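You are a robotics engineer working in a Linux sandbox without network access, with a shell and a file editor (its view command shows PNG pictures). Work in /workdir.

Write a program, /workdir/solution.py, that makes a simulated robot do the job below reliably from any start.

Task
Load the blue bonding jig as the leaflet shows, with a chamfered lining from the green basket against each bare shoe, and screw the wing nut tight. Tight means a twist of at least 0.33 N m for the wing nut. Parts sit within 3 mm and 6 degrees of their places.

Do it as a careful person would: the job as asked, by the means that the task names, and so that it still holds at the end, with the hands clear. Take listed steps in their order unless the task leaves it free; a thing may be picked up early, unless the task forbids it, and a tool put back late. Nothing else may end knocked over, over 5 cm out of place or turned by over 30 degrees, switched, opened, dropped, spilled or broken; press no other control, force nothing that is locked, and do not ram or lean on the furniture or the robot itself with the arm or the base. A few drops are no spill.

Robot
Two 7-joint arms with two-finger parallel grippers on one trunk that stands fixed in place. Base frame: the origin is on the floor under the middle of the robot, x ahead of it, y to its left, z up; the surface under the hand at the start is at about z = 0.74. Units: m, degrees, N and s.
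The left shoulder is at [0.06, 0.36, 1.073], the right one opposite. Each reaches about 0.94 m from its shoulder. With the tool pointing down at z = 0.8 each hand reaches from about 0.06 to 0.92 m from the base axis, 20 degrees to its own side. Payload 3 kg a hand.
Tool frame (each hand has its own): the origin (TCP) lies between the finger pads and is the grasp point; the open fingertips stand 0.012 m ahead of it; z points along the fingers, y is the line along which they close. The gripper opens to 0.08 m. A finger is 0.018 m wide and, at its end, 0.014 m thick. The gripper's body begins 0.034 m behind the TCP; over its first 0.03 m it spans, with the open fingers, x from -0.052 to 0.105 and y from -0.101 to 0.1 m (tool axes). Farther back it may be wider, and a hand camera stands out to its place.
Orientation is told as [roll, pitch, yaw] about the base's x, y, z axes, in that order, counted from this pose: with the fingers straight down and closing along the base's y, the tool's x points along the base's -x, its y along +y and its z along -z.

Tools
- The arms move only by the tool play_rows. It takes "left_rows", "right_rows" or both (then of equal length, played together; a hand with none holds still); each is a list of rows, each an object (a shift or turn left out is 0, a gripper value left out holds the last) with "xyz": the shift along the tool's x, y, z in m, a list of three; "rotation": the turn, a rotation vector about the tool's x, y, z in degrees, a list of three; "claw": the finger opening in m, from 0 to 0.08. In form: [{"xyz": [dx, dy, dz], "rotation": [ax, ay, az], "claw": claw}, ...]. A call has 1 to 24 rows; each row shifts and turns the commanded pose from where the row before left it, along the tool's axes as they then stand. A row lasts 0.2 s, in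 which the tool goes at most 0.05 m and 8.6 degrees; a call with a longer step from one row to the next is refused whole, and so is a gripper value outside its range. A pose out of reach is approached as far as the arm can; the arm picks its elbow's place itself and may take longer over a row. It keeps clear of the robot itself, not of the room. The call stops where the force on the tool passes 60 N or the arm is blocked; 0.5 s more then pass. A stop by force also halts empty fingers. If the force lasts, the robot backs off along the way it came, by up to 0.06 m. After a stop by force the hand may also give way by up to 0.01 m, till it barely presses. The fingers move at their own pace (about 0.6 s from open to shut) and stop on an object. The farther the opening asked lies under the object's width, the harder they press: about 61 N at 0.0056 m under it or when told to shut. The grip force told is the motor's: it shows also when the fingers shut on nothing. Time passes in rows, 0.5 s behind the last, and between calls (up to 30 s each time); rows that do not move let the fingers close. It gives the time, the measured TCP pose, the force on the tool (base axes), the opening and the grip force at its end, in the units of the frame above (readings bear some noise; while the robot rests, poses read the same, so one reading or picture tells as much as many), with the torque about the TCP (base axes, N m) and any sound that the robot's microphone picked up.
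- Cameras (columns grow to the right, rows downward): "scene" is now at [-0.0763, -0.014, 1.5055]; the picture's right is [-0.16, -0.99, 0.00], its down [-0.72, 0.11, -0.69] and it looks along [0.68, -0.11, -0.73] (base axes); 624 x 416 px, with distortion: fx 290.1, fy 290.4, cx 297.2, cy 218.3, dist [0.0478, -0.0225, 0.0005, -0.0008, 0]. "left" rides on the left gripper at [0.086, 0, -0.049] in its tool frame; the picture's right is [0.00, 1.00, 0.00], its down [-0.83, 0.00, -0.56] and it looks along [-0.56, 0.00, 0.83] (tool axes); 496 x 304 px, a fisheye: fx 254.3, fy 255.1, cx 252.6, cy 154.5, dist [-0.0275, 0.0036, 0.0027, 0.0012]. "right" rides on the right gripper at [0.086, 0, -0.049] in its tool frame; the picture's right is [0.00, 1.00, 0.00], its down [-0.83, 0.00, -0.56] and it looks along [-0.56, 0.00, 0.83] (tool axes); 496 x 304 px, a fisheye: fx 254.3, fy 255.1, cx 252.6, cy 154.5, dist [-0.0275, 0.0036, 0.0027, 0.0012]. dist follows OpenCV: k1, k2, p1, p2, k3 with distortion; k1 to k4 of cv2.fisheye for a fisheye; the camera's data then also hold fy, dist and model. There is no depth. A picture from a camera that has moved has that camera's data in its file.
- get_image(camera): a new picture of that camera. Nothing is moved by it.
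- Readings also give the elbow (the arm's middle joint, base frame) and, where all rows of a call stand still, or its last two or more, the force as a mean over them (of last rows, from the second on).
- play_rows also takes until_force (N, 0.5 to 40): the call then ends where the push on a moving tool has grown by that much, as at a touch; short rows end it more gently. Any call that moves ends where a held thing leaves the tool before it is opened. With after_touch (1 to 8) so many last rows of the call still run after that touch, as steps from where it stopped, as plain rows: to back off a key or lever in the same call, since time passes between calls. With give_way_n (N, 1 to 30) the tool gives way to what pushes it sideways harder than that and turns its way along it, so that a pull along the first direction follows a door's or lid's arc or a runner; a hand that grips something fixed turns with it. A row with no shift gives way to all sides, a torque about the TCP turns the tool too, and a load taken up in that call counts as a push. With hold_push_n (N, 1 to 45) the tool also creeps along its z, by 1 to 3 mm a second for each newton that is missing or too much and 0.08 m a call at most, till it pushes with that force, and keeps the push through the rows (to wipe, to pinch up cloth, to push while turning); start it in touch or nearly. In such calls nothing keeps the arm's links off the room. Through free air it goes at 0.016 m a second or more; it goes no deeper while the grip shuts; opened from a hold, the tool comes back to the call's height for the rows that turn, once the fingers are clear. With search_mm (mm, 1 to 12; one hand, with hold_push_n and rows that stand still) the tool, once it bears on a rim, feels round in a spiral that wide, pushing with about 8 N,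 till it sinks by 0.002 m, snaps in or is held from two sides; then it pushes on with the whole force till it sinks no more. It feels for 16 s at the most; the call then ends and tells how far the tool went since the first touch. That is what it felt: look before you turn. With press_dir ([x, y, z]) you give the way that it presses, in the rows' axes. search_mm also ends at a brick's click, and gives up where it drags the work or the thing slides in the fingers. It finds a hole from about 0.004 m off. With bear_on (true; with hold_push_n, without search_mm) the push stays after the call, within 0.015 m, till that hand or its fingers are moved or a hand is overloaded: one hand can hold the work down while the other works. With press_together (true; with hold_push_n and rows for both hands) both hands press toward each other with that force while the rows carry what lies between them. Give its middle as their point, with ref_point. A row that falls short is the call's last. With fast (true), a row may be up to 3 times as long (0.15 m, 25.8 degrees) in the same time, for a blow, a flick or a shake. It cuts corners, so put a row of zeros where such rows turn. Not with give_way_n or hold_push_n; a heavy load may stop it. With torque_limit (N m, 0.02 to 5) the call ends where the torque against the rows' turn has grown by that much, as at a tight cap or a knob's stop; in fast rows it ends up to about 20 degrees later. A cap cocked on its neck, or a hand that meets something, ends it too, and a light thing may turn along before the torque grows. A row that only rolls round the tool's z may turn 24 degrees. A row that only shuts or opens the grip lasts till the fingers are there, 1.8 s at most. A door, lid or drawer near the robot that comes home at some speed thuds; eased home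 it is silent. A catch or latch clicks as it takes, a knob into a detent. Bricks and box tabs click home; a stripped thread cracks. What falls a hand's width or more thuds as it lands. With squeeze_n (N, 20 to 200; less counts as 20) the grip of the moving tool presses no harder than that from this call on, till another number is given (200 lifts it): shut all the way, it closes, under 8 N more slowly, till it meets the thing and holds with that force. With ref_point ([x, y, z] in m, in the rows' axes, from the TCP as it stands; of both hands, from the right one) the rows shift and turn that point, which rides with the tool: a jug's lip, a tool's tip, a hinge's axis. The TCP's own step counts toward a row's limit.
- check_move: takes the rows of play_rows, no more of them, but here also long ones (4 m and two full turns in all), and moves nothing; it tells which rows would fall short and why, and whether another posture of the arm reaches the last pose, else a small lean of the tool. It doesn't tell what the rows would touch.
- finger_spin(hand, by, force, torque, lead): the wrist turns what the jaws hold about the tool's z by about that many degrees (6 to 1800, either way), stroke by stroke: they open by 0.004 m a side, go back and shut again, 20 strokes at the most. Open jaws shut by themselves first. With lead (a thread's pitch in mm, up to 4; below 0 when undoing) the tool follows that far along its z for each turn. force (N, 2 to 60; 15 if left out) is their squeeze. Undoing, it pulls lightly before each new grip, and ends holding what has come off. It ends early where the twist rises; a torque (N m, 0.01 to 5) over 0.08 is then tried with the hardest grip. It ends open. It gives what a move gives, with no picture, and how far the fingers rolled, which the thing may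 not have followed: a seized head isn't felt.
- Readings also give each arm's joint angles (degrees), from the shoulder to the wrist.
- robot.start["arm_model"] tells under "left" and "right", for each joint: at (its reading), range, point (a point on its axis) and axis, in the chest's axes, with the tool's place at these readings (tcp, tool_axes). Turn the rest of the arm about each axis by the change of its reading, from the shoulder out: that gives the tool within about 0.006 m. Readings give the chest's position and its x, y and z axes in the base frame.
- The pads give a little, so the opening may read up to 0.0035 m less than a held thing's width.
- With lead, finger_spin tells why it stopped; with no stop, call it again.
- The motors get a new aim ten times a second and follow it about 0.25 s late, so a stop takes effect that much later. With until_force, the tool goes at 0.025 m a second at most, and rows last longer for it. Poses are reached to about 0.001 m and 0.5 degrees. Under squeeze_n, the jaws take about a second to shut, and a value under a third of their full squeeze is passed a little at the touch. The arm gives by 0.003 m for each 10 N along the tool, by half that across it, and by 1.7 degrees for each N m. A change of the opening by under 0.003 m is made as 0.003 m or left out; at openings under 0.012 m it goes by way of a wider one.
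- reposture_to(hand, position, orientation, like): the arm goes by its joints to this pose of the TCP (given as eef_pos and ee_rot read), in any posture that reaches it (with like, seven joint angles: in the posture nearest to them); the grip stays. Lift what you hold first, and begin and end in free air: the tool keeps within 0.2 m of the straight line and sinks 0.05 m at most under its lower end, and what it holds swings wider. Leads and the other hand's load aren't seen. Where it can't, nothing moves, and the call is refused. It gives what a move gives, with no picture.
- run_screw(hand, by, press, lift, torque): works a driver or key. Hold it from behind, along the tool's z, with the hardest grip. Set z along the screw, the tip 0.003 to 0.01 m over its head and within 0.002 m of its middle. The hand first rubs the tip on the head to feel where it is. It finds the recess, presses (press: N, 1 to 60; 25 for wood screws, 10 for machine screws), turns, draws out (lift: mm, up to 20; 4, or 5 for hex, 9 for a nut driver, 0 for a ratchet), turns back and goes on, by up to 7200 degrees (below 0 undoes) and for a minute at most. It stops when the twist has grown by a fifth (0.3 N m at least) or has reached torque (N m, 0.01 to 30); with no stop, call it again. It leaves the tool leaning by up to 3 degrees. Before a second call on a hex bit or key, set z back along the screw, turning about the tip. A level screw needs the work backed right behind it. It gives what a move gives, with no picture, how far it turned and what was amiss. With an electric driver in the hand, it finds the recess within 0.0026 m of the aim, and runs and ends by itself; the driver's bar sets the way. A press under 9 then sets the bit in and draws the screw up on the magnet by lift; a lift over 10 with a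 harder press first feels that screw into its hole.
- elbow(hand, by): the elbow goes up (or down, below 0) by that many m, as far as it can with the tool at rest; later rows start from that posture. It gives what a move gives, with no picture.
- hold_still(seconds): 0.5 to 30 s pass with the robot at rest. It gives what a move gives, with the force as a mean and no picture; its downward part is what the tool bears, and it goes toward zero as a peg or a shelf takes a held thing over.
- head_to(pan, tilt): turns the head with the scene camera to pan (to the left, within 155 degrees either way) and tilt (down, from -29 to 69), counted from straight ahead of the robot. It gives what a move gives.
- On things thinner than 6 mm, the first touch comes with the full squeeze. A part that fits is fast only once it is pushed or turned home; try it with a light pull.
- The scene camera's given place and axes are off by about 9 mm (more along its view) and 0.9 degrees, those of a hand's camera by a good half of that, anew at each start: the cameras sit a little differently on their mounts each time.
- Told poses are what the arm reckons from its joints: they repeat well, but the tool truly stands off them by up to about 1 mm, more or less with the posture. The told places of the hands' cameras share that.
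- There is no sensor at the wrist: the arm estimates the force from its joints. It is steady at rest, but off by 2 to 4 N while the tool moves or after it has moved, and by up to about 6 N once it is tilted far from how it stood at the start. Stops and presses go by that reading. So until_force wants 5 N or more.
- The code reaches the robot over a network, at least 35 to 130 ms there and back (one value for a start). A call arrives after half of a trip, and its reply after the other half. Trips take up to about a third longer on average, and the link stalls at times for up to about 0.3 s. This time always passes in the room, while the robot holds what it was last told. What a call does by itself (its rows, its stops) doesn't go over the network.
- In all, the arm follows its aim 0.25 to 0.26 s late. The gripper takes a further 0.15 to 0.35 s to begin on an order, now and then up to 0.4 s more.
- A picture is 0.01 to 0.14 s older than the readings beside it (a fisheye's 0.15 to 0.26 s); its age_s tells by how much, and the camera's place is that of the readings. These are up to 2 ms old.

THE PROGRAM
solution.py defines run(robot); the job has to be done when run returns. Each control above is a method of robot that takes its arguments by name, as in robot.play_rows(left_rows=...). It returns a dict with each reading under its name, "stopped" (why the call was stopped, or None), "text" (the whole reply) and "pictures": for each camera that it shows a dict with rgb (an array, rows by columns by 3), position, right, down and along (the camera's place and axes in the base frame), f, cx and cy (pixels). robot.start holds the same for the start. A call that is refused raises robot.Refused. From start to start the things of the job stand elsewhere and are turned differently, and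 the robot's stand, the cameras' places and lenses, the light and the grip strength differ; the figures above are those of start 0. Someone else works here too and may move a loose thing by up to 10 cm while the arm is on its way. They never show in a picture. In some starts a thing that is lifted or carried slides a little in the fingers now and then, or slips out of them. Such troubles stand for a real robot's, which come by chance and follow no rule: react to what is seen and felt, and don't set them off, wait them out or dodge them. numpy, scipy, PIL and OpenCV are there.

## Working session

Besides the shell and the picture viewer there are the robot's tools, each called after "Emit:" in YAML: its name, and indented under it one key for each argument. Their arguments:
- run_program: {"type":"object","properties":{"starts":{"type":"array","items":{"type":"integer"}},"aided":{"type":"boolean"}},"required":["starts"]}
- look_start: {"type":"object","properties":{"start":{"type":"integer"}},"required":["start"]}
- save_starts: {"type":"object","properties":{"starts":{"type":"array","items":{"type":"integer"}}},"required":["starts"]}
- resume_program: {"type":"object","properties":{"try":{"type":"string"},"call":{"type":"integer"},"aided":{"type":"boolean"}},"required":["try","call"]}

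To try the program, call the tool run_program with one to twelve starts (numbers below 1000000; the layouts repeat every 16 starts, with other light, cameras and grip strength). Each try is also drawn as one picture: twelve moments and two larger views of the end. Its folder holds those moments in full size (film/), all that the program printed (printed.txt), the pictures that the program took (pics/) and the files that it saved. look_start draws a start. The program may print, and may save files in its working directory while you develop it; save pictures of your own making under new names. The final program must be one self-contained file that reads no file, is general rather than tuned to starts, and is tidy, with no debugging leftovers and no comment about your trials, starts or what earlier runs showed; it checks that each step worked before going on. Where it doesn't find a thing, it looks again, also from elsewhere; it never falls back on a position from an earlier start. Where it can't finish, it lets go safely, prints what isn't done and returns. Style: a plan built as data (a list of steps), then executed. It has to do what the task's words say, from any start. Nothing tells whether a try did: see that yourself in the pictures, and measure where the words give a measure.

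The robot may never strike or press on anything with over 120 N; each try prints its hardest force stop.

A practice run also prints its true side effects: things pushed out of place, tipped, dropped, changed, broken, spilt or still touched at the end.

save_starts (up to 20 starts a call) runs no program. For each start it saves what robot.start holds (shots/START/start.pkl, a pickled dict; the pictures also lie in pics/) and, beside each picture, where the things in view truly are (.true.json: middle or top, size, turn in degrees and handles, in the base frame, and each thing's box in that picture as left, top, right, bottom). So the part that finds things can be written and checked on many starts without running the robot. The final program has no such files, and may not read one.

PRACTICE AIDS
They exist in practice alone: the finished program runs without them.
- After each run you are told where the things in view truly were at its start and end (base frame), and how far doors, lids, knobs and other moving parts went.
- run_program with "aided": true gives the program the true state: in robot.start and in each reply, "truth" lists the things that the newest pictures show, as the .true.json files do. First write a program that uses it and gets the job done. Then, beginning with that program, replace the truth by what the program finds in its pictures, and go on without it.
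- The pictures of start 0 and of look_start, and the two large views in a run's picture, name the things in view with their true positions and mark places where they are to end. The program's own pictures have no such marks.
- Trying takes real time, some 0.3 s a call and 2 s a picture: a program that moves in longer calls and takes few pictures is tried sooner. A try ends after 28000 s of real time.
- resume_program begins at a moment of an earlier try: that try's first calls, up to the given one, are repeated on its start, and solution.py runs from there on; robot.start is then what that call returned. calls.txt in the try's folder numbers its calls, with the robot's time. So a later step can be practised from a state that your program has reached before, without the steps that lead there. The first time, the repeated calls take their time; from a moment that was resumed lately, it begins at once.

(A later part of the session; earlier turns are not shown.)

View /workdir/v/a.png

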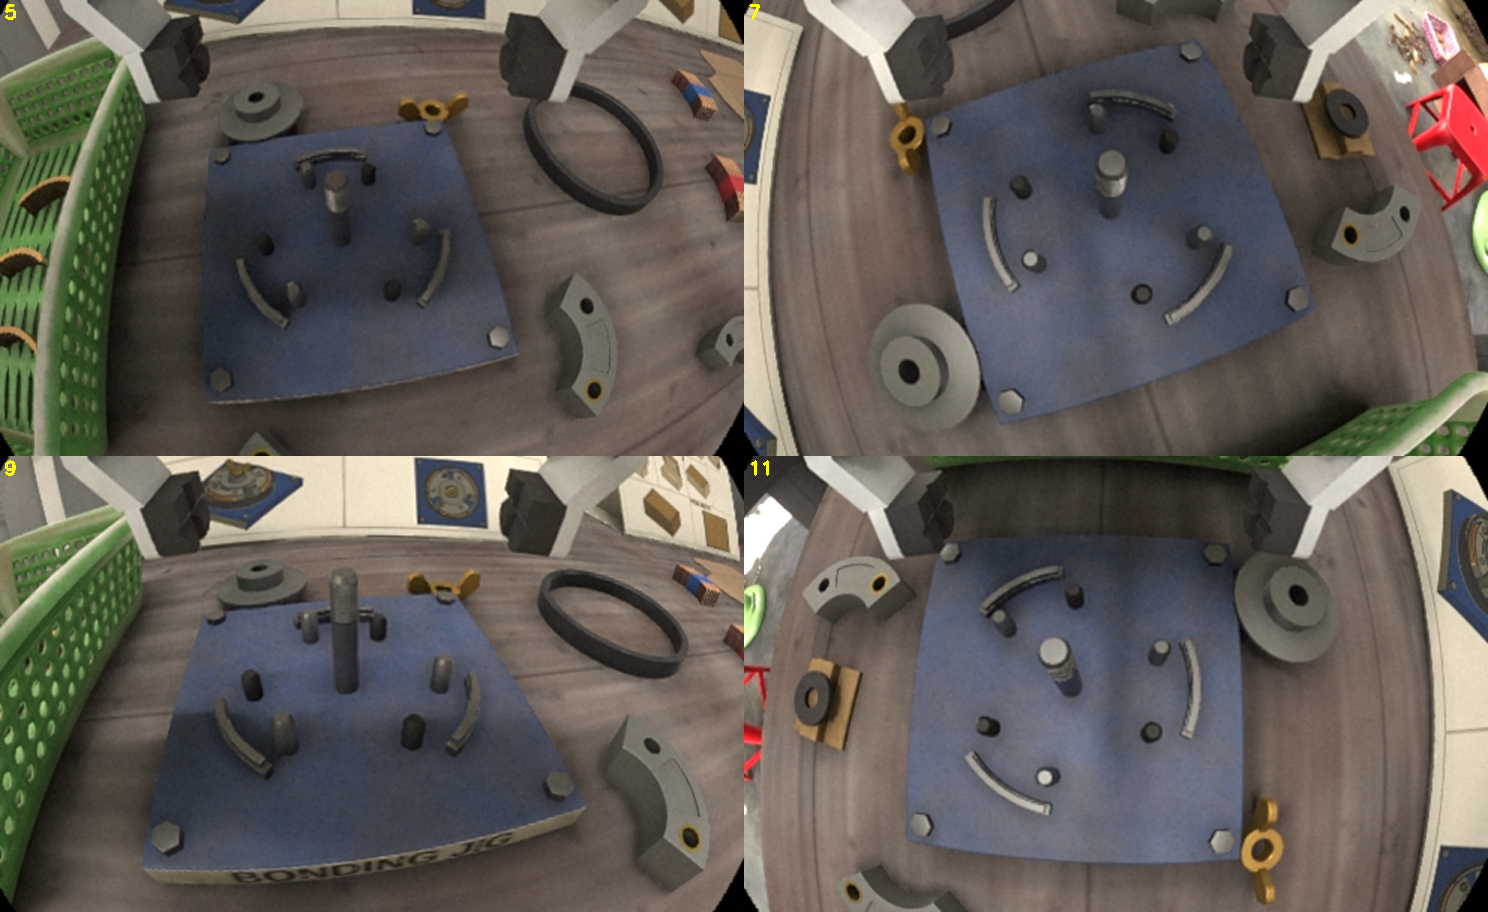

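```bash
cd /workdir; ls; ls dev; wc -l dev/p*.py; cat build.sh; cat dev/t3.py; cat dev/devrun.py
```

```text
build.sh
dev
pics
runs
shots
sm.sh
solution.py
start0
v
base.py
c1.py
c10.py
c11.py
c12.py
c13.py
c14.py
c15.py
c16.py
c2.py
c3.py
c4.py
c5.py
c6.py
c7.py
c8.py
c9.py
d1.py
d2.py
d3.py
d4.py
d5.py
d6.py
data.py
devrun.py
dv.py
io_.py
lg.py
m1.py
m2.py
m3.py
m4.py
m5.py
m6.py
mont.py
p1_geom.py
p2_models.py
p3_vision.py
p4_find.py
p5_hand.py
p6_kinds.py
p7_bench.py
p8_job.py
shapefit.py
t1.py
t2.py
t3.py
t4.py
t5.py
t6.py
  211 dev/p1_geom.py
   35 dev/p2_models.py
  189 dev/p3_vision.py
  177 dev/p4_find.py
  193 dev/p5_hand.py
  105 dev/p6_kinds.py
  204 dev/p7_bench.py
  433 dev/p8_job.py
 1547 total
#!/bin/bash
cd /workdir; cat dev/p[0-9]*_*.py dev/devrun.py dev/$1.py > solution.py
if [ -n "$2" ]; then sed -i "s/^RESUME = None/RESUME = ('$2', $3)/" solution.py; python -c "
import pickle; print('resume call', pickle.load(open('runs/$2/log.pkl','rb'))['states'][$3][0])"; fi
python -c "import solution"


RESUME = None
def run(robot):
    import pickle, time, traceback
    np.set_printoptions(precision=2, suppress=True, linewidth=170, legacy="1.25")
    rec, states, first = Recorder(robot), {}, 0
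    try:
        if RESUME:
            old = pickle.load(open(f"/workdir/runs/{RESUME[0]}/log.pkl", "rb")); first = RESUME[1]
            rec.n = old["states"][first][0]; rec.log = old["log"][:rec.n + 1]; rec.start = unstrip(rec.log[0][2]); states = {k: v for k, v in old["states"].items() if k < first}
        job = Job(rec)
        if RESUME: load_state(job, old["states"][first][1])
        result = "ALL DONE"
        for i, (words, *step) in list(enumerate(PLAN))[first:]:
            states[i] = rec.n, dump_state(job)
            print("== step", i, words, "call", rec.n, "cpu", round(time.process_time()))
            if not job.carry_out(*step):
                result = "NOT DONE " + words; break
        states[99] = rec.n, dump_state(job)
        job.withdraw()
    except Exception:
        print(traceback.format_exc()); result = "CRASH " + traceback.format_exc()[-300:]
    finally:
        pickle.dump(dict(log=rec.log, states=states), open("log.pkl", "wb"))
    print(result)


import builtins
_LOG = []
def print(*a):
    line = " ".join(map(str, a)); _LOG.append(line)
    open("dbg.txt", "a").write(line + "\n")
    if not line.startswith(("DBG", "==", "   [")): builtins.print(line[:400])


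class Recorder:
    def __init__(self, robot):
        self.robot, self.start, self.Refused, self.log, self.n = robot, robot.start, robot.Refused, [], 0
        self.log.append(("start", {}, self.strip(robot.start)))

    @staticmethod
    def strip(r):
        r = dict(r)
        r["pictures"] = {k: {a: (cv2.imencode(".png", b)[1] if a == "rgb" else b) for a, b in p.items()} for k, p in r.get("pictures", {}).items()}
        return r

    def __getattr__(self, name):
        def call(**kw):
            r = getattr(self.robot, name)(**kw)
            self.n += 1
            self.log.append((name, kw, self.strip(r)))
            if r.get("stopped"): print("   [%d] stopped:" % self.n, r["stopped"])
            if name == "get_image": print("   [%d] picture" % self.n)
            odd = [l for l in r.get("text", "").splitlines() if not l.startswith(("left_", "right_", "chest", "head", "time", "taken", "left joints", "right joints", "stopped"))]
            if odd: print("   [%d]" % self.n, odd)
            return r
        return call


def dump_state(job):
    b = job.bench
    P = lambda p: p and (p.kind.name, p.pose, p.quality)
    return dict(jig=b.jig, table=b.table, basket=P(b.basket), rest=b.rest, boards=b.boards, loose=[P(p) for p in b.loose], placed=[P(p) for p in b.placed],
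                vacated=list(b.vacated), active=job.active and job.active.side, hands=[(h.mount, h.calibrated, h.aim, h.pose, h.opening) for h in job.hands])


def load_state(job, s):
    b = job.bench
    K = {k.name: k for k in (SHOES, RINGS, LININGS, CONES, WASHERS, NUTS, BASKETS)}
    P = lambda p: p and Part(K[p[0]], p[1], p[2])
    b.jig, b.table, b.basket, b.rest, b.boards, b.vacated = s["jig"], s["table"], P(s["basket"]), s["rest"], s["boards"], list(s["vacated"])
    b.loose, b.placed = [P(p) for p in s["loose"]], [P(p) for p in s["placed"]]
    for h, x in zip(job.hands, s["hands"]):
        h.mount, h.calibrated, h.aim, h.pose, h.opening = x
        if h.side == s["active"]: job.active = h


def unstrip(r):
    r = dict(r)
    r["pictures"] = {k: {a: (cv2.imdecode(b, -1) if a == "rgb" else b) for a, b in p.items()} for k, p in r.get("pictures", {}).items()}
    return r
```

```bash
cd /workdir; cat dev/p1_geom.py dev/p2_models.py
```

```text
import itertools
from dataclasses import dataclass

import cv2
import numpy as np
from scipy.ndimage import uniform_filter1d
from scipy.optimize import least_squares
from scipy.spatial import cKDTree
from scipy.spatial.transform import Rotation

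MM = 0.001
UP = np.array([0.0, 0.0, 1.0])


# ---------------------------------------------------------------- poses (4 x 4 matrices)

def shift(x=0.0, y=0.0, z=0.0):
    pose = np.eye(4)
    pose[:3, 3] = x, y, z
    return pose


def turn(x=0.0, y=0.0, z=0.0):
    """A turn by a rotation vector in degrees."""
    pose = np.eye(4)
    pose[:3, :3] = Rotation.from_rotvec([x, y, z], degrees=True).as_matrix()
    return pose


def nudge(six):
    """A shift (mm) followed by a turn (degrees)."""
    return shift(*np.multiply(six[:3], MM)) @ turn(*six[3:])


def as_six(pose):
    return np.r_[pose[:3, 3] / MM, Rotation.from_matrix(pose[:3, :3]).as_rotvec(degrees=True)]


def inv(pose):
    out = np.eye(4)
    out[:3, :3] = pose[:3, :3].T
    out[:3, 3] = -pose[:3, :3].T @ pose[:3, 3]
    return out


def carry(pose, points):
    return np.asarray(points, float) @ pose[:3, :3].T + pose[:3, 3]


def heading(pose):
    return np.degrees(np.arctan2(pose[1, 0], pose[0, 0]))


def lean(pose):
    """The angle between a pose's z and the vertical."""
    return np.degrees(np.arccos(np.clip(pose[2, 2], -1, 1)))


def wrap(angle, period=360.0):
    return (angle + period / 2) % period - period / 2


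def polar(radius, angle):
    angle = np.radians(angle)
    return np.stack([radius * np.cos(angle), radius * np.sin(angle)], -1)


# ---------------------------------------------------------------- solids (dimensions in mm)

EDGE_STEP = 0.8


def along(start, end):
    """Evenly spaced points on a straight edge, and their tangents."""
    start, end = np.asarray(start, float), np.asarray(end, float)
    length = np.linalg.norm(end - start)
    count = max(2, int(length / EDGE_STEP))
    part = (np.arange(count)[:, None] + 0.5) / count
    return start + part * (end - start), np.tile((end - start) / length, (count, 1))


def arc(radius, first=0.0, last=360.0, centre=(0.0, 0.0)):
    count = max(8, int(np.radians(abs(last - first)) * radius / EDGE_STEP))
    return polar(radius, np.linspace(first, last, count + 1)) + centre


def line(start, end):
    count = max(2, int(np.linalg.norm(np.subtract(end, start)) / EDGE_STEP))
    return np.linspace(start, end, count + 1)


def at_height(curve, height):
    """A flat curve as an edge at a height: its points and tangents."""
    tangents = np.gradient(curve, axis=0)
    tangents /= np.linalg.norm(tangents, axis=1)[:, None]
    return np.c_[curve, np.full(len(curve), height)], np.c_[tangents, np.zeros(len(curve))]


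class Region:
    """A flat area with a quick inside test; it is a little lean, so that no edge hides itself."""
    CELL = 0.1

    def __init__(self, outlines):
        self.origin = np.min(outlines[0], 0) - 1.0
        size = ((np.max(outlines[0], 0) + 1.0 - self.origin) / self.CELL).astype(int)
        cells = np.zeros(size[::-1], np.uint8)
        cv2.fillPoly(cells, [np.round((o - self.origin) / self.CELL).astype(np.int32) for o in outlines], 1)
        self.cells = cv2.erode(cells, cv2.getStructuringElement(cv2.MORPH_ELLIPSE, (7, 7))) > 0

    def holds(self, u, v):
        col = np.clip((u - self.origin[0]) / self.CELL + 0.5, 0, self.cells.shape[1] - 1).astype(int)
        row = np.clip((v - self.origin[1]) / self.CELL + 0.5, 0, self.cells.shape[0] - 1).astype(int)
        return self.cells[row, col]


class Prism:
    """A closed chain of curves drawn out along z, with holes given as chains."""

    def __init__(self, chain, low, high, holes=(), place=np.eye(4)):
        self.chain, self.low, self.high, self.place = chain, low, high, place
        self.holes = [np.vstack([curve[:-1] for curve in hole]) for hole in holes]
        self.region = Region([np.vstack(chain)] + self.holes)

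    def holds(self, points):
        x, y, z = np.moveaxis(points, -1, 0)
        return self.region.holds(x, y) & (z > self.low + 0.25) & (z < self.high - 0.25)

    def edges(self, eye):
        found = [at_height(c, z) for z in (self.high, self.low) for c in self.chain + self.holes]
        for curve in self.chain:
            step, ray = np.diff(curve, axis=0), curve[:-1] - eye[:2]
            facing = np.sign(step[:, 0] * ray[:, 1] - step[:, 1] * ray[:, 0])
            for corner in [curve[0], *curve[1:-1][facing[1:] * facing[:-1] < 0]]:
                found.append(along([*corner, self.low], [*corner, self.high]))
        return found


class Lathe:
    """A closed profile of (radius, height) turned about z."""

    def __init__(self, profile, place=np.eye(4)):
        self.profile, self.place = np.array(profile, float), place
        self.region = Region([np.where(self.profile[:, :1] > 0, self.profile, self.profile - [2, 0])])

    def holds(self, points):
        return self.region.holds(np.hypot(points[..., 0], points[..., 1]), points[..., 2])

    def edges(self, eye):
        found = [at_height(arc(r), z) for r, z in self.profile if r > 0]
        bearing, away = np.degrees(np.arctan2(eye[1], eye[0])), np.hypot(*eye[:2])
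        for (r0, z0), (r1, z1) in zip(self.profile, self.profile[1:]):
            if min(r0, r1) > 0 and abs(z1 - z0) > 3:
                at_eye = r0 + (r1 - r0) * (eye[2] - z0) / (z1 - z0)
                if abs(at_eye) < away:
                    spread = np.degrees(np.arccos(at_eye / away))
                    for side in (bearing - spread, bearing + spread):
                        found.append(along([*polar(r0, side), z0], [*polar(r1, side), z1]))
        return found


class Shape:
    """Solids and painted lines that make up one thing; points go in and out in metres."""

    def __init__(self, solids, marks=()):
        self.solids, self.marks = solids, list(marks)
        self.points = self.edges(np.array([0.3, 0.2, 0.5]))[0]
        self.box = np.array([self.points.min(0) - MM, self.points.max(0) + MM])
        self.middle = self.box.mean(0)
        cells = np.stack(np.meshgrid(*(np.arange(a, b, 2.5 * MM) for a, b in self.box.T)), -1).reshape(-1, 3)
        cells = cells[self.holds(cells)]
        skin = [~self.holds(cells + 2.5 * MM * way) for way in np.vstack([np.eye(3), -np.eye(3)])]
        self.cloud = np.vstack([self.points[::2], cells[np.any(skin, 0)][::3]])

    def holds(self, points):
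        inside = np.all((points > self.box[0]) & (points < self.box[1]), -1)
        near = points[inside] / MM
        inside[inside] = np.any([s.holds(carry(inv(s.place), near)) for s in self.solids], 0)
        return inside

    def edges(self, eye):
        """Points on the creases and outlines seen from eye, their tangents, and each one's curve."""
        found = list(self.marks)
        for solid in self.solids:
            found += [(carry(solid.place, p), t @ solid.place[:3, :3].T)
                      for p, t in solid.edges(carry(inv(solid.place), eye / MM))]
        curve = np.concatenate([np.full(len(p), i) for i, (p, _) in enumerate(found)])
        return np.vstack([p for p, _ in found]) * MM, np.vstack([t for _, t in found]), curve


def polygon(corners):
    return [line(a, b) for a, b in zip(corners, [*corners[1:], corners[0]])]


def block(x, y, z, place=np.eye(4)):
    return Prism(polygon([(x[0], y[0]), (x[1], y[0]), (x[1], y[1]), (x[0], y[1])]), *z, place=place)


def sector(inner, outer, half):
    return [arc(outer, -half, half), line(polar(outer, half), polar(inner, half)),
            arc(inner, half, -half), line(polar(inner, -half), polar(outer, -half))]


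def rounded(half_x, half_y, radius):
    """The chain round a rectangle with round corners."""
    corners = [arc(radius, 90 * i, 90 * i + 90, (sx * (half_x - radius), sy * (half_y - radius)))
               for i, (sx, sy) in enumerate([(1, 1), (-1, 1), (-1, -1), (1, -1)])]
    return [c for a, b in zip(corners, corners[1:] + corners[:1]) for c in (a, line(a[-1], b[0]))]


def peg(radius, height, taper, tip, at=(0.0, 0.0)):
    return Lathe([(0, 0), (radius, 0), (radius, height - taper), (tip, height), (0, height)], shift(*at))


# ---------------------------------------------------------------- the things of the job

PLATE, PLATE_THICK, STUD_HEIGHT, SHOE_HEIGHT = 74.0, 13.0, 51.2, 19.5
STATIONS = (60.0, 180.0, 300.0)
PIN_CIRCLE, BUSH_ANGLE, HOLE_ANGLE = 38.25, -40.0, 30.0

JIG = Shape(
    [block((-PLATE, PLATE), (-PLATE, PLATE), (-PLATE_THICK, 0)), peg(4.9, STUD_HEIGHT, 1.2, 3.9)]
    + [peg(3.77, 16.1, 3.0, 2.5, polar(PIN_CIRCLE, a + BUSH_ANGLE)) for a in STATIONS]
    + [peg(3.7, 12.3, 2.5, 2.5, polar(PIN_CIRCLE, a + HOLE_ANGLE)) for a in STATIONS]
    + [Prism(sector(49.7, 54.1, 22.8), 0, 4.8, place=turn(z=a - 60)) for a in STATIONS]
    + [Prism(sector(49.8, 53.1, 21.3), 4.8, 8.0, place=turn(z=a - 60)) for a in STATIONS]
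    + [Lathe([(0, 0), (5.2, 0), (5.2, 3.2), (0, 3.2)], shift(x, y)) for x in (-65, 65) for y in (-65, 65)])
BUSH, HOLE = polar(PIN_CIRCLE, BUSH_ANGLE), polar(PIN_CIRCLE, HOLE_ANGLE)
SHOE = Shape([Prism(sector(26.0, 48.6, 51.5), 0, SHOE_HEIGHT, [[arc(4.25, centre=BUSH)], [arc(4.42, centre=HOLE)]])],
             [at_height(arc(6.06, centre=BUSH), SHOE_HEIGHT)])
RING = Shape([Lathe([(54.7, 0), (60.4, 0), (60.4, 13.5), (55.1, 13.5)])])
LINING = Shape([Prism([arc(54.2, -29.3, 29.3), line(polar(54.2, 29.3), polar(51.8, 34.6)),
                       line(polar(51.8, 34.6), polar(50, 34.6)), arc(50, 34.6, -34.6),
                       line(polar(50, -34.6), polar(51.8, -34.6)), line(polar(51.8, -34.6), polar(54.2, -29.3))], 0, 19.2)])
CONE = Shape([Lathe([(5.4, 0), (19.8, 0), (25.0, 13.0), (28.7, 13.0), (28.7, 16.0), (14.9, 17.0), (14.9, 25.9),
                     (5.4, 25.9)])])
WASHER = Shape([Lathe([(5.4, 0), (14.9, 0), (14.9, 3.5), (5.4, 3.5)])])
WING = polygon([(9, 1.4), (17, 4.1), (24.3, 13), (24.3, 19), (21.5, 22.2), (16.6, 22.2), (9, 11)])
NUT = Shape([Lathe([(5.2, 0), (10.3, 0), (10.3, 10.3), (5.2, 10.3)])]
            + [Prism(WING, -1.9, 1.9, place=turn(z=a) @ turn(x=90)) for a in (0, 180)])
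REST = Shape([block((-21.6, 21.6), (-21.8, 21.8), (0, 3.2)), block((-21.6, 21.6), (-7.2, 7.2), (3.2, 11.5))])
BASKET = Shape([Prism(rounded(145.7, 98.9, 35), 71, 75, [rounded(140, 93.2, 29)])])

FINGER = Shape([Prism(polygon([(-0.4, 10.4), (-0.4, -4.8), (7.65, -4.8), (18.3, -21.6), (12.1, -21.6), (12.1, -36),
                               (25.9, -36), (25.9, -20.85), (13.8, -3.0), (13.8, 10.4)]), -8.45, 8.45,
                      place=turn(z=90) @ turn(x=90))],
               [along((x, 8.9, -4.8), (x, 8.9, 10.4)) for x in (-8.45, 8.45)])
```

```bash
cd /workdir; cat dev/p3_vision.py
```

```text
# ---------------------------------------------------------------- pictures

class View:
    """A picture with its camera; mount corrects the camera's told pose."""

    def __init__(self, picture, mount=np.eye(4)):
        self.rgb = np.asarray(picture["rgb"], np.float32)
        axes = np.array([picture[k] for k in ("right", "down", "along")], float).T
        self.told = shift(*picture["position"])
        self.told[:3, :3] = Rotation.from_matrix(axes).as_matrix()
        self.pose = self.told @ mount
        self.focal = np.array([picture["f"], picture.get("fy", picture["f"])], float)
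        self.centre = np.array([picture["cx"], picture["cy"]], float)
        self.dist = np.array(picture.get("dist", np.zeros(5)), float)
        self.fisheye = picture.get("model") == "fisheye"
        self.usable = np.ones(self.rgb.shape[:2], np.uint8)
        self.usable[:3] = self.usable[-3:] = self.usable[:, :3] = self.usable[:, -3:] = 0
        if self.fisheye:
            rows, cols = np.indices(self.usable.shape)
            self.usable[np.hypot(cols - self.centre[0], rows - self.centre[1]) > 0.95 * self.focal[0]] = 0
        self.fingers, self.fields = [], {}

    def pixels(self, points):
        """Where points given in the camera's frame show in the picture."""
        x, y, z = np.moveaxis(points, -1, 0)
        if self.fisheye:
            off = np.hypot(x, y) + 1e-12
            angle = np.arctan2(off, z)
            scale = angle * np.polyval([*self.dist[3::-1], 1], angle ** 2) / off
            flat = np.stack([x * scale, y * scale], -1)
        else:
            k1, k2, p1, p2, k3 = self.dist
            x, y = x / np.maximum(z, 1e-6), y / np.maximum(z, 1e-6)
            r2 = np.minimum(x * x + y * y, 2.0)
            scale = np.polyval([k3, k2, k1, 1], r2)
            flat = np.stack([x * scale + 2 * p1 * x * y + p2 * (r2 + 2 * x * x),
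                             y * scale + 2 * p2 * x * y + p1 * (r2 + 2 * y * y)], -1)
        return np.clip(flat * self.focal + self.centre, -9999, 9999)

    def project(self, points):
        return self.pixels(carry(inv(self.pose), points))

    def sample(self, pixels, image=None, method=cv2.INTER_CUBIC):
        image = self.rgb if image is None else image
        grid = pixels.astype(np.float32).reshape(len(pixels), -1, 2)
        return cv2.remap(image, grid, None, method).reshape(pixels.shape[:-1] + image.shape[2:])

    def shows(self, pixels):
        return self.sample(pixels, self.usable, cv2.INTER_NEAREST) > 0

    def shows_well(self, point):
        """Whether a point is near and in the middle part of the picture, clear of the fingers."""
        across, down = self.project(point[None])[0] - self.centre
        return abs(across) < 170 and -115 < down < 55 and np.linalg.norm(point - self.pose[:3, 3]) < 0.35


SIGHT_STEPS = np.r_[np.arange(0.6, 8, 0.6), np.arange(8, 110, 1.5)] * MM


def in_sight(points, eye, bodies):
    """Which points no body (shape, pose) hides from the eye."""
    clear = np.ones(len(points), bool)
    for shape, pose in bodies:
        starts = carry(inv(pose), points)
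        rays = carry(inv(pose), eye) - starts
        rays = rays / np.linalg.norm(rays, axis=1)[:, None] + 1e-12
        planes = (shape.box[:, None] - starts) / rays
        entry, leave = np.maximum(planes.min(0).max(1), 0), planes.max(0).min(1)
        test = clear & (entry < leave)
        path = starts[test, None] + rays[test, None] * (entry[test, None] + SIGHT_STEPS)[..., None]
        clear[test] = ~shape.holds(path).any(1)
    return clear


class Match:
    """The edges that a shape should show in a view, each paired with the edge found nearest to it."""
    PITCH = 0.5

    def __init__(self, view, camera, shape, pose, others, reach):
        self.view = view
        to_camera = inv(camera) @ pose
        points, tangents, curve = shape.edges(inv(to_camera)[:3, 3])
        pixels = view.pixels(carry(to_camera, points))
        keep = view.shows(pixels)
        keep[keep] = in_sight(carry(pose, points[keep]), camera[:3, 3], [(shape, pose), *others])
        self.points, self.tangents, self.curve, pixels = points[keep], tangents[keep], curve[keep], pixels[keep]
        self.count = len(pixels)
        if self.count < 5:
            self.normals, self.targets = np.zeros((self.count, 2)), pixels
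            self.weights = self.strength = self.offsets = np.zeros(self.count)
            return
        run = view.pixels(carry(to_camera, self.points + self.tangents * EDGE_STEP * MM)) - pixels
        length = np.linalg.norm(run, axis=1) + 1e-9
        self.normals = np.c_[-run[:, 1], run[:, 0]] / length[:, None]
        self.offsets, self.strength = self.search(pixels, reach)
        self.targets = pixels + self.normals * self.offsets[:, None]
        self.weights = np.clip((self.strength - 1.5) / 6, 0, 1) * np.sqrt(np.minimum(length, 2.0) / 2)
        self.weights *= np.where(self.crowded(pixels), 0.25, 1.0)

    def search(self, pixels, reach):
        """Across each edge point: the offset and strength of the best change of colour."""
        steps = np.arange(-reach - 1.5, reach + 1.6, self.PITCH)
        probes = pixels[:, None] + self.normals[:, None] * steps[:, None]
        profiles = self.view.sample(probes)
        breaks = np.flatnonzero((np.diff(self.curve) != 0) | (np.linalg.norm(np.diff(pixels, axis=0), axis=1) > 6))
        profiles = np.vstack([uniform_filter1d(p, 5, 0, mode="nearest") for p in np.split(profiles, breaks + 1)])
        change = np.linalg.norm(profiles[:, 4:] + profiles[:, 3:-1] - profiles[:, 1:-3] - profiles[:, :-4], axis=2) / 3
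        steps = steps[3:-3]
        left, mid, right = change[:, :-2], change[:, 1:-1], change[:, 2:]
        peaks = np.where((mid >= left) & (mid >= right) & self.view.shows(probes[:, 3:-3]), mid, 0)
        best = np.arange(len(pixels)), np.argmax(np.minimum(peaks, 25) * np.exp(-(steps / reach) ** 2), 1)
        fine = 0.5 * (left[best] - right[best]) / np.minimum(left[best] - 2 * mid[best] + right[best], -1e-6)
        return steps[best[1]] + np.clip(fine, -1, 1) * self.PITCH, peaks[best]

    def crowded(self, pixels):
        """Edge points that have another edge running close beside them."""
        a, b = cKDTree(pixels).query_pairs(2.5, output_type="ndarray").T
        beside = (self.curve[a] != self.curve[b]) & (np.abs(np.sum(self.normals[a] * self.normals[b], 1)) > 0.7)
        flags = np.zeros(len(pixels), bool)
        flags[a[beside]] = flags[b[beside]] = True
        return flags

    def errors(self, camera, pose):
        pixels = self.view.pixels(carry(inv(camera) @ pose, self.points))
        return np.sum((pixels - self.targets) * self.normals, 1)

    def support(self):
        """The share of the expected edge points that the picture bears out."""
        return float(np.mean((np.abs(self.offsets) < 1.0) & (self.strength > 3.5))) if self.count >= 5 else 0.0


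def fit_edges(sightings, spread, reaches):
    """Find the unknowns x (0 expected, spread each) that lay the models' edges on the pictures'.

    sightings(x) lists (view, camera pose, shape, pose, other bodies). Returns x and the last matches.
    """
    spread = np.array(spread, float)
    x = np.zeros(len(spread))
    for reach in reaches:
        matches = [Match(*sighting, reach) for sighting in sightings(x)]
        for _ in range(3):
            errors = lambda y: np.concatenate([m.errors(s[1], s[3]) for m, s in zip(matches, sightings(y))])
            now = errors(x)
            slopes = np.stack([errors(x + 0.01 * step) - now for step in np.eye(len(x))], 1) / 0.01
            weights = np.concatenate([m.weights for m in matches]) ** 2 / (1 + (now / (0.3 * reach)) ** 2) ** 2
            normal = slopes.T @ (slopes * weights[:, None]) + np.diag(spread ** -2)
            x = x - np.linalg.solve(normal, slopes.T @ (weights * now) + x / spread ** 2)
    return x, [Match(*sighting, 2.0) for sighting in sightings(x)]


def edge_field(rgb, blur, faint=2.5):
    """Per pixel the edge's doubled direction as a vector: long at a clear edge, short at a faint one."""
    smooth = cv2.GaussianBlur(rgb, (0, 0), 0.8)
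    gx, gy = (cv2.Sobel(smooth, cv2.CV_32F, *order, scale=0.125) for order in ((1, 0), (0, 1)))
    field = np.dstack([(gx * gx - gy * gy).sum(2), 2 * (gx * gy).sum(2)])
    return cv2.GaussianBlur(field / ((gx * gx + gy * gy).sum(2) + faint ** 2)[..., None], (0, 0), blur)


def doubled_normal(run):
    """The doubled direction, as in edge_field, of edges that run along these picture vectors."""
    angle = 2 * np.arctan2(run[..., 0], -run[..., 1])
    return np.stack([np.cos(angle), np.sin(angle)], -1)


def best_shift(view, shape, poses, shifts, others=(), blur=1.5):
    """Try each pose at each shift (base frame); return the best score and pose."""
    if blur not in view.fields:
        view.fields[blur] = edge_field(view.rgb, blur) * view.usable[..., None]
    eye, best = view.pose[:3, 3], (-1.0, poses[0])
    for pose in poses:
        points, tangents, _ = shape.edges(carry(inv(pose), eye))
        points, tangents = carry(pose, points[::2]), tangents[::2] @ pose[:3, :3].T
        keep = in_sight(points, eye, [(shape, pose), *others]) & view.shows(view.project(points))
        keep = np.flatnonzero(keep)[::1 + keep.sum() // 200]
        if len(keep) < 8:
            continue
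        wanted = doubled_normal(view.project(points[keep] + tangents[keep] * MM) - view.project(points[keep]))
        found = view.sample(view.project(points[keep] + shifts[:, None]), view.fields[blur], cv2.INTER_LINEAR)
        scores = np.einsum("spk,pk->s", found, wanted) / len(keep)
        if scores.max() > best[0]:
            best = float(scores.max()), shift(*shifts[scores.argmax()]) @ pose
    return best


def grid(*spans, step=1.0):
    """All shifts (m) within these spans (mm) along x, y and z."""
    return np.array(list(itertools.product(*(np.arange(-s, s + step / 2, step) for s in spans)))) * MM
```

```bash
cd /workdir; cat dev/p4_find.py
```

```text
# ---------------------------------------------------------------- finding things

class Map:
    """A square of cells on the table, rows along the base's y and columns along its x."""

    def __init__(self, centre, half, cell):
        self.cell = cell
        steps = np.arange(-round(half / cell), round(half / cell) + 1) * cell
        self.xy = np.stack(np.meshgrid(centre[0] + steps, centre[1] + steps), -1)

    def picture(self, view, height):
        """The view laid on a level plane, and where it shows that plane."""
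        pixels = view.project(np.dstack([self.xy, np.full(self.xy.shape[:2], height)]))
        return view.sample(pixels, method=cv2.INTER_LINEAR), view.shows(pixels)

    def place(self, col_row):
        return self.xy[0, 0] + np.asarray(col_row, float) * self.cell


def tints(rgb, grey):
    """Brightness, yellowness (blue below 0) and redness (green below 0) against a grey, as logarithms."""
    r, g, b = np.moveaxis(np.log((np.maximum(rgb, 0) + 4) / (grey + 4)), -1, 0)
    return np.stack([(r + g + b) / 3, (r + g) / 2 - b, r - g], -1)


def tinted_map(view, area, height):
    image, shown = area.picture(view, height)
    image = cv2.GaussianBlur(image, (0, 0), 1.2)
    return tints(image, np.median(image[shown], 0) if shown.any() else 1.0) * shown[..., None]


def find_blue_plate(view, area, height):
    """The pose of the largest filled square of blue (its heading modulo 90 degrees), or None."""
    light, yellow, red = np.moveaxis(tinted_map(view, area, height), -1, 0)
    blue = np.clip(-yellow - red / 2 - np.abs(red) / 2, -0.1, 0.45).astype(np.float32)
    size = round(1.6 * PLATE * MM / area.cell)
    filled = cv2.blur(blue, (size, size))
    row, col = np.unravel_index(filled.argmax(), filled.shape)
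    if filled[row, col] < 0.1:
        return None
    mask = cv2.morphologyEx((blue > 0.55 * filled[row, col]).astype(np.uint8), cv2.MORPH_OPEN, np.ones((3, 3)))
    mask[np.linalg.norm(area.xy - area.xy[row, col], axis=2) > 0.13] = 0
    mask = cv2.morphologyEx(mask, cv2.MORPH_CLOSE, np.ones((size // 6, size // 6)))
    outlines = cv2.findContours(mask, cv2.RETR_EXTERNAL, cv2.CHAIN_APPROX_NONE)[0]
    if not outlines:
        return None
    middle, sides, angle = cv2.minAreaRect(max(outlines, key=cv2.contourArea))
    if not all(0.12 < side * area.cell < 0.18 for side in sides):
        return None
    return shift(*area.place(middle), height) @ turn(z=wrap(angle, 90))


def find_boards(view, area, table, beyond):
    """Clouds of points for the white boards that lean back behind the work."""
    light, yellow, red = np.moveaxis(tinted_map(view, area, table), -1, 0)
    white = ((light > 0.5) & (np.abs(yellow) < 0.25) & (np.abs(red) < 0.17)).astype(np.uint8)
    white = cv2.morphologyEx(white, cv2.MORPH_OPEN, np.ones((7, 7)))
    white = cv2.morphologyEx(white, cv2.MORPH_CLOSE, np.ones((19, 19)))
    foot, clouds = view.pose[:2, 3], []
    for outline in cv2.findContours(white, cv2.RETR_EXTERNAL, cv2.CHAIN_APPROX_SIMPLE)[0]:
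        hull = area.place(cv2.approxPolyDP(cv2.convexHull(outline), 3, True)[:, 0]) - foot
        if cv2.contourArea(outline) * area.cell ** 2 < 0.012 or np.linalg.norm(hull, axis=1).min() < beyond:
            continue
        bearings = np.arctan2(hull[:, 1], hull[:, 0])
        front = np.argmax(bearings - np.roll(bearings, -1))
        start, end = hull[front] + foot, hull[(front + 1) % len(hull)] + foot
        length = np.linalg.norm(end - start)
        run = (end - start) / length
        back = np.array([-run[1], run[0]])
        clouds.append([[*(start + s * run + 0.42 * h * back), table + h]
                       for s in np.arange(-0.08, length + 0.08, 0.012) for h in np.arange(0, 0.28, 0.012)])
    return [np.array(cloud) for cloud in clouds]


def scan(view, area, shape, tint, rest, height, yaws, count):
    """The poses at which the shape's outline from above, and its tint against the ground, best fit the view."""
    eye = carry(rest, shape.middle) + 10 * UP
    points, tangents, _ = shape.edges(carry(inv(rest), eye))
    points, tangents = carry(rest, points), tangents @ rest[:3, :3].T
    keep = in_sight(points, eye, [(shape, rest)]) & (np.abs(tangents[:, 2]) < 0.9)
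    points, tangents = points[keep], tangents[keep]
    flat = cKDTree(points[:, :2]).query_ball_point(points[:, :2], 0.7 * MM)
    keep = np.array([points[near, 2].max() < z + MM for near, z in zip(flat, points[:, 2])])
    points, tangents = points[keep], tangents[keep]
    across = 2 * MM * np.cross(UP, tangents) / np.linalg.norm(tangents[:, :2], axis=1)[:, None]
    below = lambda p: 1.0 * ~in_sight(p * [1, 1, 0] - MM * UP, eye, [(shape, rest)])
    inward = below(points + across) - below(points - across)
    middle = np.r_[eye[:2], 0]
    points = points - middle
    reach = int((np.linalg.norm(points[:, :2], axis=1).max() + 2 * MM) / area.cell) + 2
    layers = np.round((points[:, 2].max() - points[:, 2]) / (7 * MM))

    def correlate(image, places, weights):
        cols, rows = np.round(places[:, :2] / area.cell).astype(int).T + reach
        kernel = np.zeros((2 * reach + 1, 2 * reach + 1), np.float32)
        np.add.at(kernel, (rows, cols), weights)
        return cv2.filter2D(image.astype(np.float32), -1, kernel, borderType=cv2.BORDER_REPLICATE)

    outline, colour = np.zeros((2, len(yaws)) + area.xy.shape[:2], np.float32)
    for layer in np.unique(layers):
        these = layers == layer
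        image, shown = area.picture(view, height + points[these, 2].mean())
        field = edge_field(image, 1.0) * cv2.erode(shown.astype(np.uint8), np.ones((7, 7)))[..., None]
        tinted = tints(image, 100.0) @ tint * shown
        for i, yaw in enumerate(yaws):
            at, side = carry(turn(z=yaw), points[these]), carry(turn(z=yaw), across[these])
            wanted = doubled_normal(carry(turn(z=yaw), tangents[these]))
            outline[i] += sum(correlate(field[..., k], at, wanted[:, k]) for k in (0, 1)) / len(points)
            colour[i] += correlate(tinted, np.r_[at + side, at - side],
                                   np.r_[inward[these], -inward[these]]) / np.abs(inward).sum()
    scores = outline + np.minimum(colour, 1.0)
    best, found = scores.max(0), []
    for _ in range(count):
        at = np.unravel_index(best.argmax(), best.shape)
        found.append(shift(*area.xy[at], height) @ turn(z=yaws[scores[:, at[0], at[1]].argmax()]) @ shift(*-middle) @ rest)
        aside = (area.xy - area.xy[at]) @ found[-1][:2, :2]
        best[np.linalg.norm(aside / np.where(np.ptp(shape.box, axis=0)[:2] < 0.02, 0.009, 0.028), axis=2) < 1] = -9
    return found


def colours(view, shape, pose, others):
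    """The tints of a thing in a view, and those of the ground close round it."""
    eye, cloud = view.pose[:3, 3], carry(pose, shape.cloud)
    floor = cloud[:, 2].min() - MM
    shadow = (eye + (cloud - eye) * ((floor - eye[2]) / (cloud[:, 2:] - eye[2])))[:, :2]
    low, high = shadow.min(0) - 6 * MM, shadow.max(0) + 6 * MM
    points = np.stack(np.meshgrid(*np.linspace(low, high, 45).T, floor), -1).reshape(-1, 3)
    points = points[view.shows(view.project(points)) & in_sight(points, eye, view.fingers)]
    covered = ~in_sight(points, eye, [(shape, pose)])
    if min(covered.sum(), (~covered).sum()) < 10:
        return np.zeros((2, 3))
    seen = tints(view.sample(view.project(points)), 100.0)
    return np.array([np.median(seen[covered], 0), np.median(seen[~covered], 0)])


def about(point, motion):
    """A motion given in the base's axes, made about a point."""
    return shift(*point) @ motion @ shift(*-np.asarray(point))


def refine(view, shape, pose, others, spread, reaches=(3, 2, 1.5)):
    """Fit one thing in one view; spread is its freedom in the base's axes. Returns its pose and the match."""
    middle = carry(pose, shape.middle)
    moved = lambda x: about(middle, nudge(x)) @ pose
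    x, (match,) = fit_edges(lambda x: [(view, view.pose, shape, moved(x), [*others, *view.fingers])], spread, reaches)
    return moved(x), match


def spot_jig(view, guess, others, quarters):
    """The support for the jig's pose as one view has it, and that pose."""
    found = []
    for quarter in quarters:
        poses = [guess @ shift(z=z * MM) @ turn(z=quarter + a) for z in (-8, 0, 8) for a in (-3, 0, 3)]
        pose = best_shift(view, JIG, poses, grid(24, 24, 0, step=2), others + view.fingers, blur=2)[1]
        pose, match = refine(view, JIG, pose, others, [10, 10, 10, 2, 2, 3], (6, 4, 3, 2))
        found.append((match.support(), pose))
    return max(found, key=lambda f: f[0])


def calibrate(views, spotted):
    """From the jig spotted in several views and from the fingers: the camera's mount and the jig's pose."""
    seen = [inv(view.pose) @ pose for view, pose in zip(views, spotted)]

    def solve(anchor):
        gaps = lambda x: np.r_[anchor(nudge(x[:6])), np.ravel([
            as_six(inv(spotted[0] @ nudge(x[6:])) @ view.told @ nudge(x[:6]) @ pose) * [1, 1, 1, 2, 2, 2]
            for view, pose in zip(views, seen)])]
        x = least_squares(gaps, np.zeros(12), loss="soft_l1", f_scale=0.5).x
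        return nudge(x[:6]), spotted[0] @ nudge(x[6:])

    rough = solve(lambda mount: as_six(mount) / [20, 20, 30, 4, 4, 4])[0]
    x = fit_edges(lambda x: [(view, view.told @ rough, FINGER, view.tool @ nudge(x) @ inv(view.tool) @ finger, [])
                             for view in views for _, finger in view.fingers], [1, 1, 2, 0.4, 0.4, 1], (8, 6, 4, 3, 2, 1.5))[0]
    camera = inv(views[0].tool) @ views[0].told
    return solve(lambda mount: as_six(camera @ mount @ inv(camera @ rough) @ nudge(x)) * [4, 4, 4, 1.5, 1.5, 4])
```

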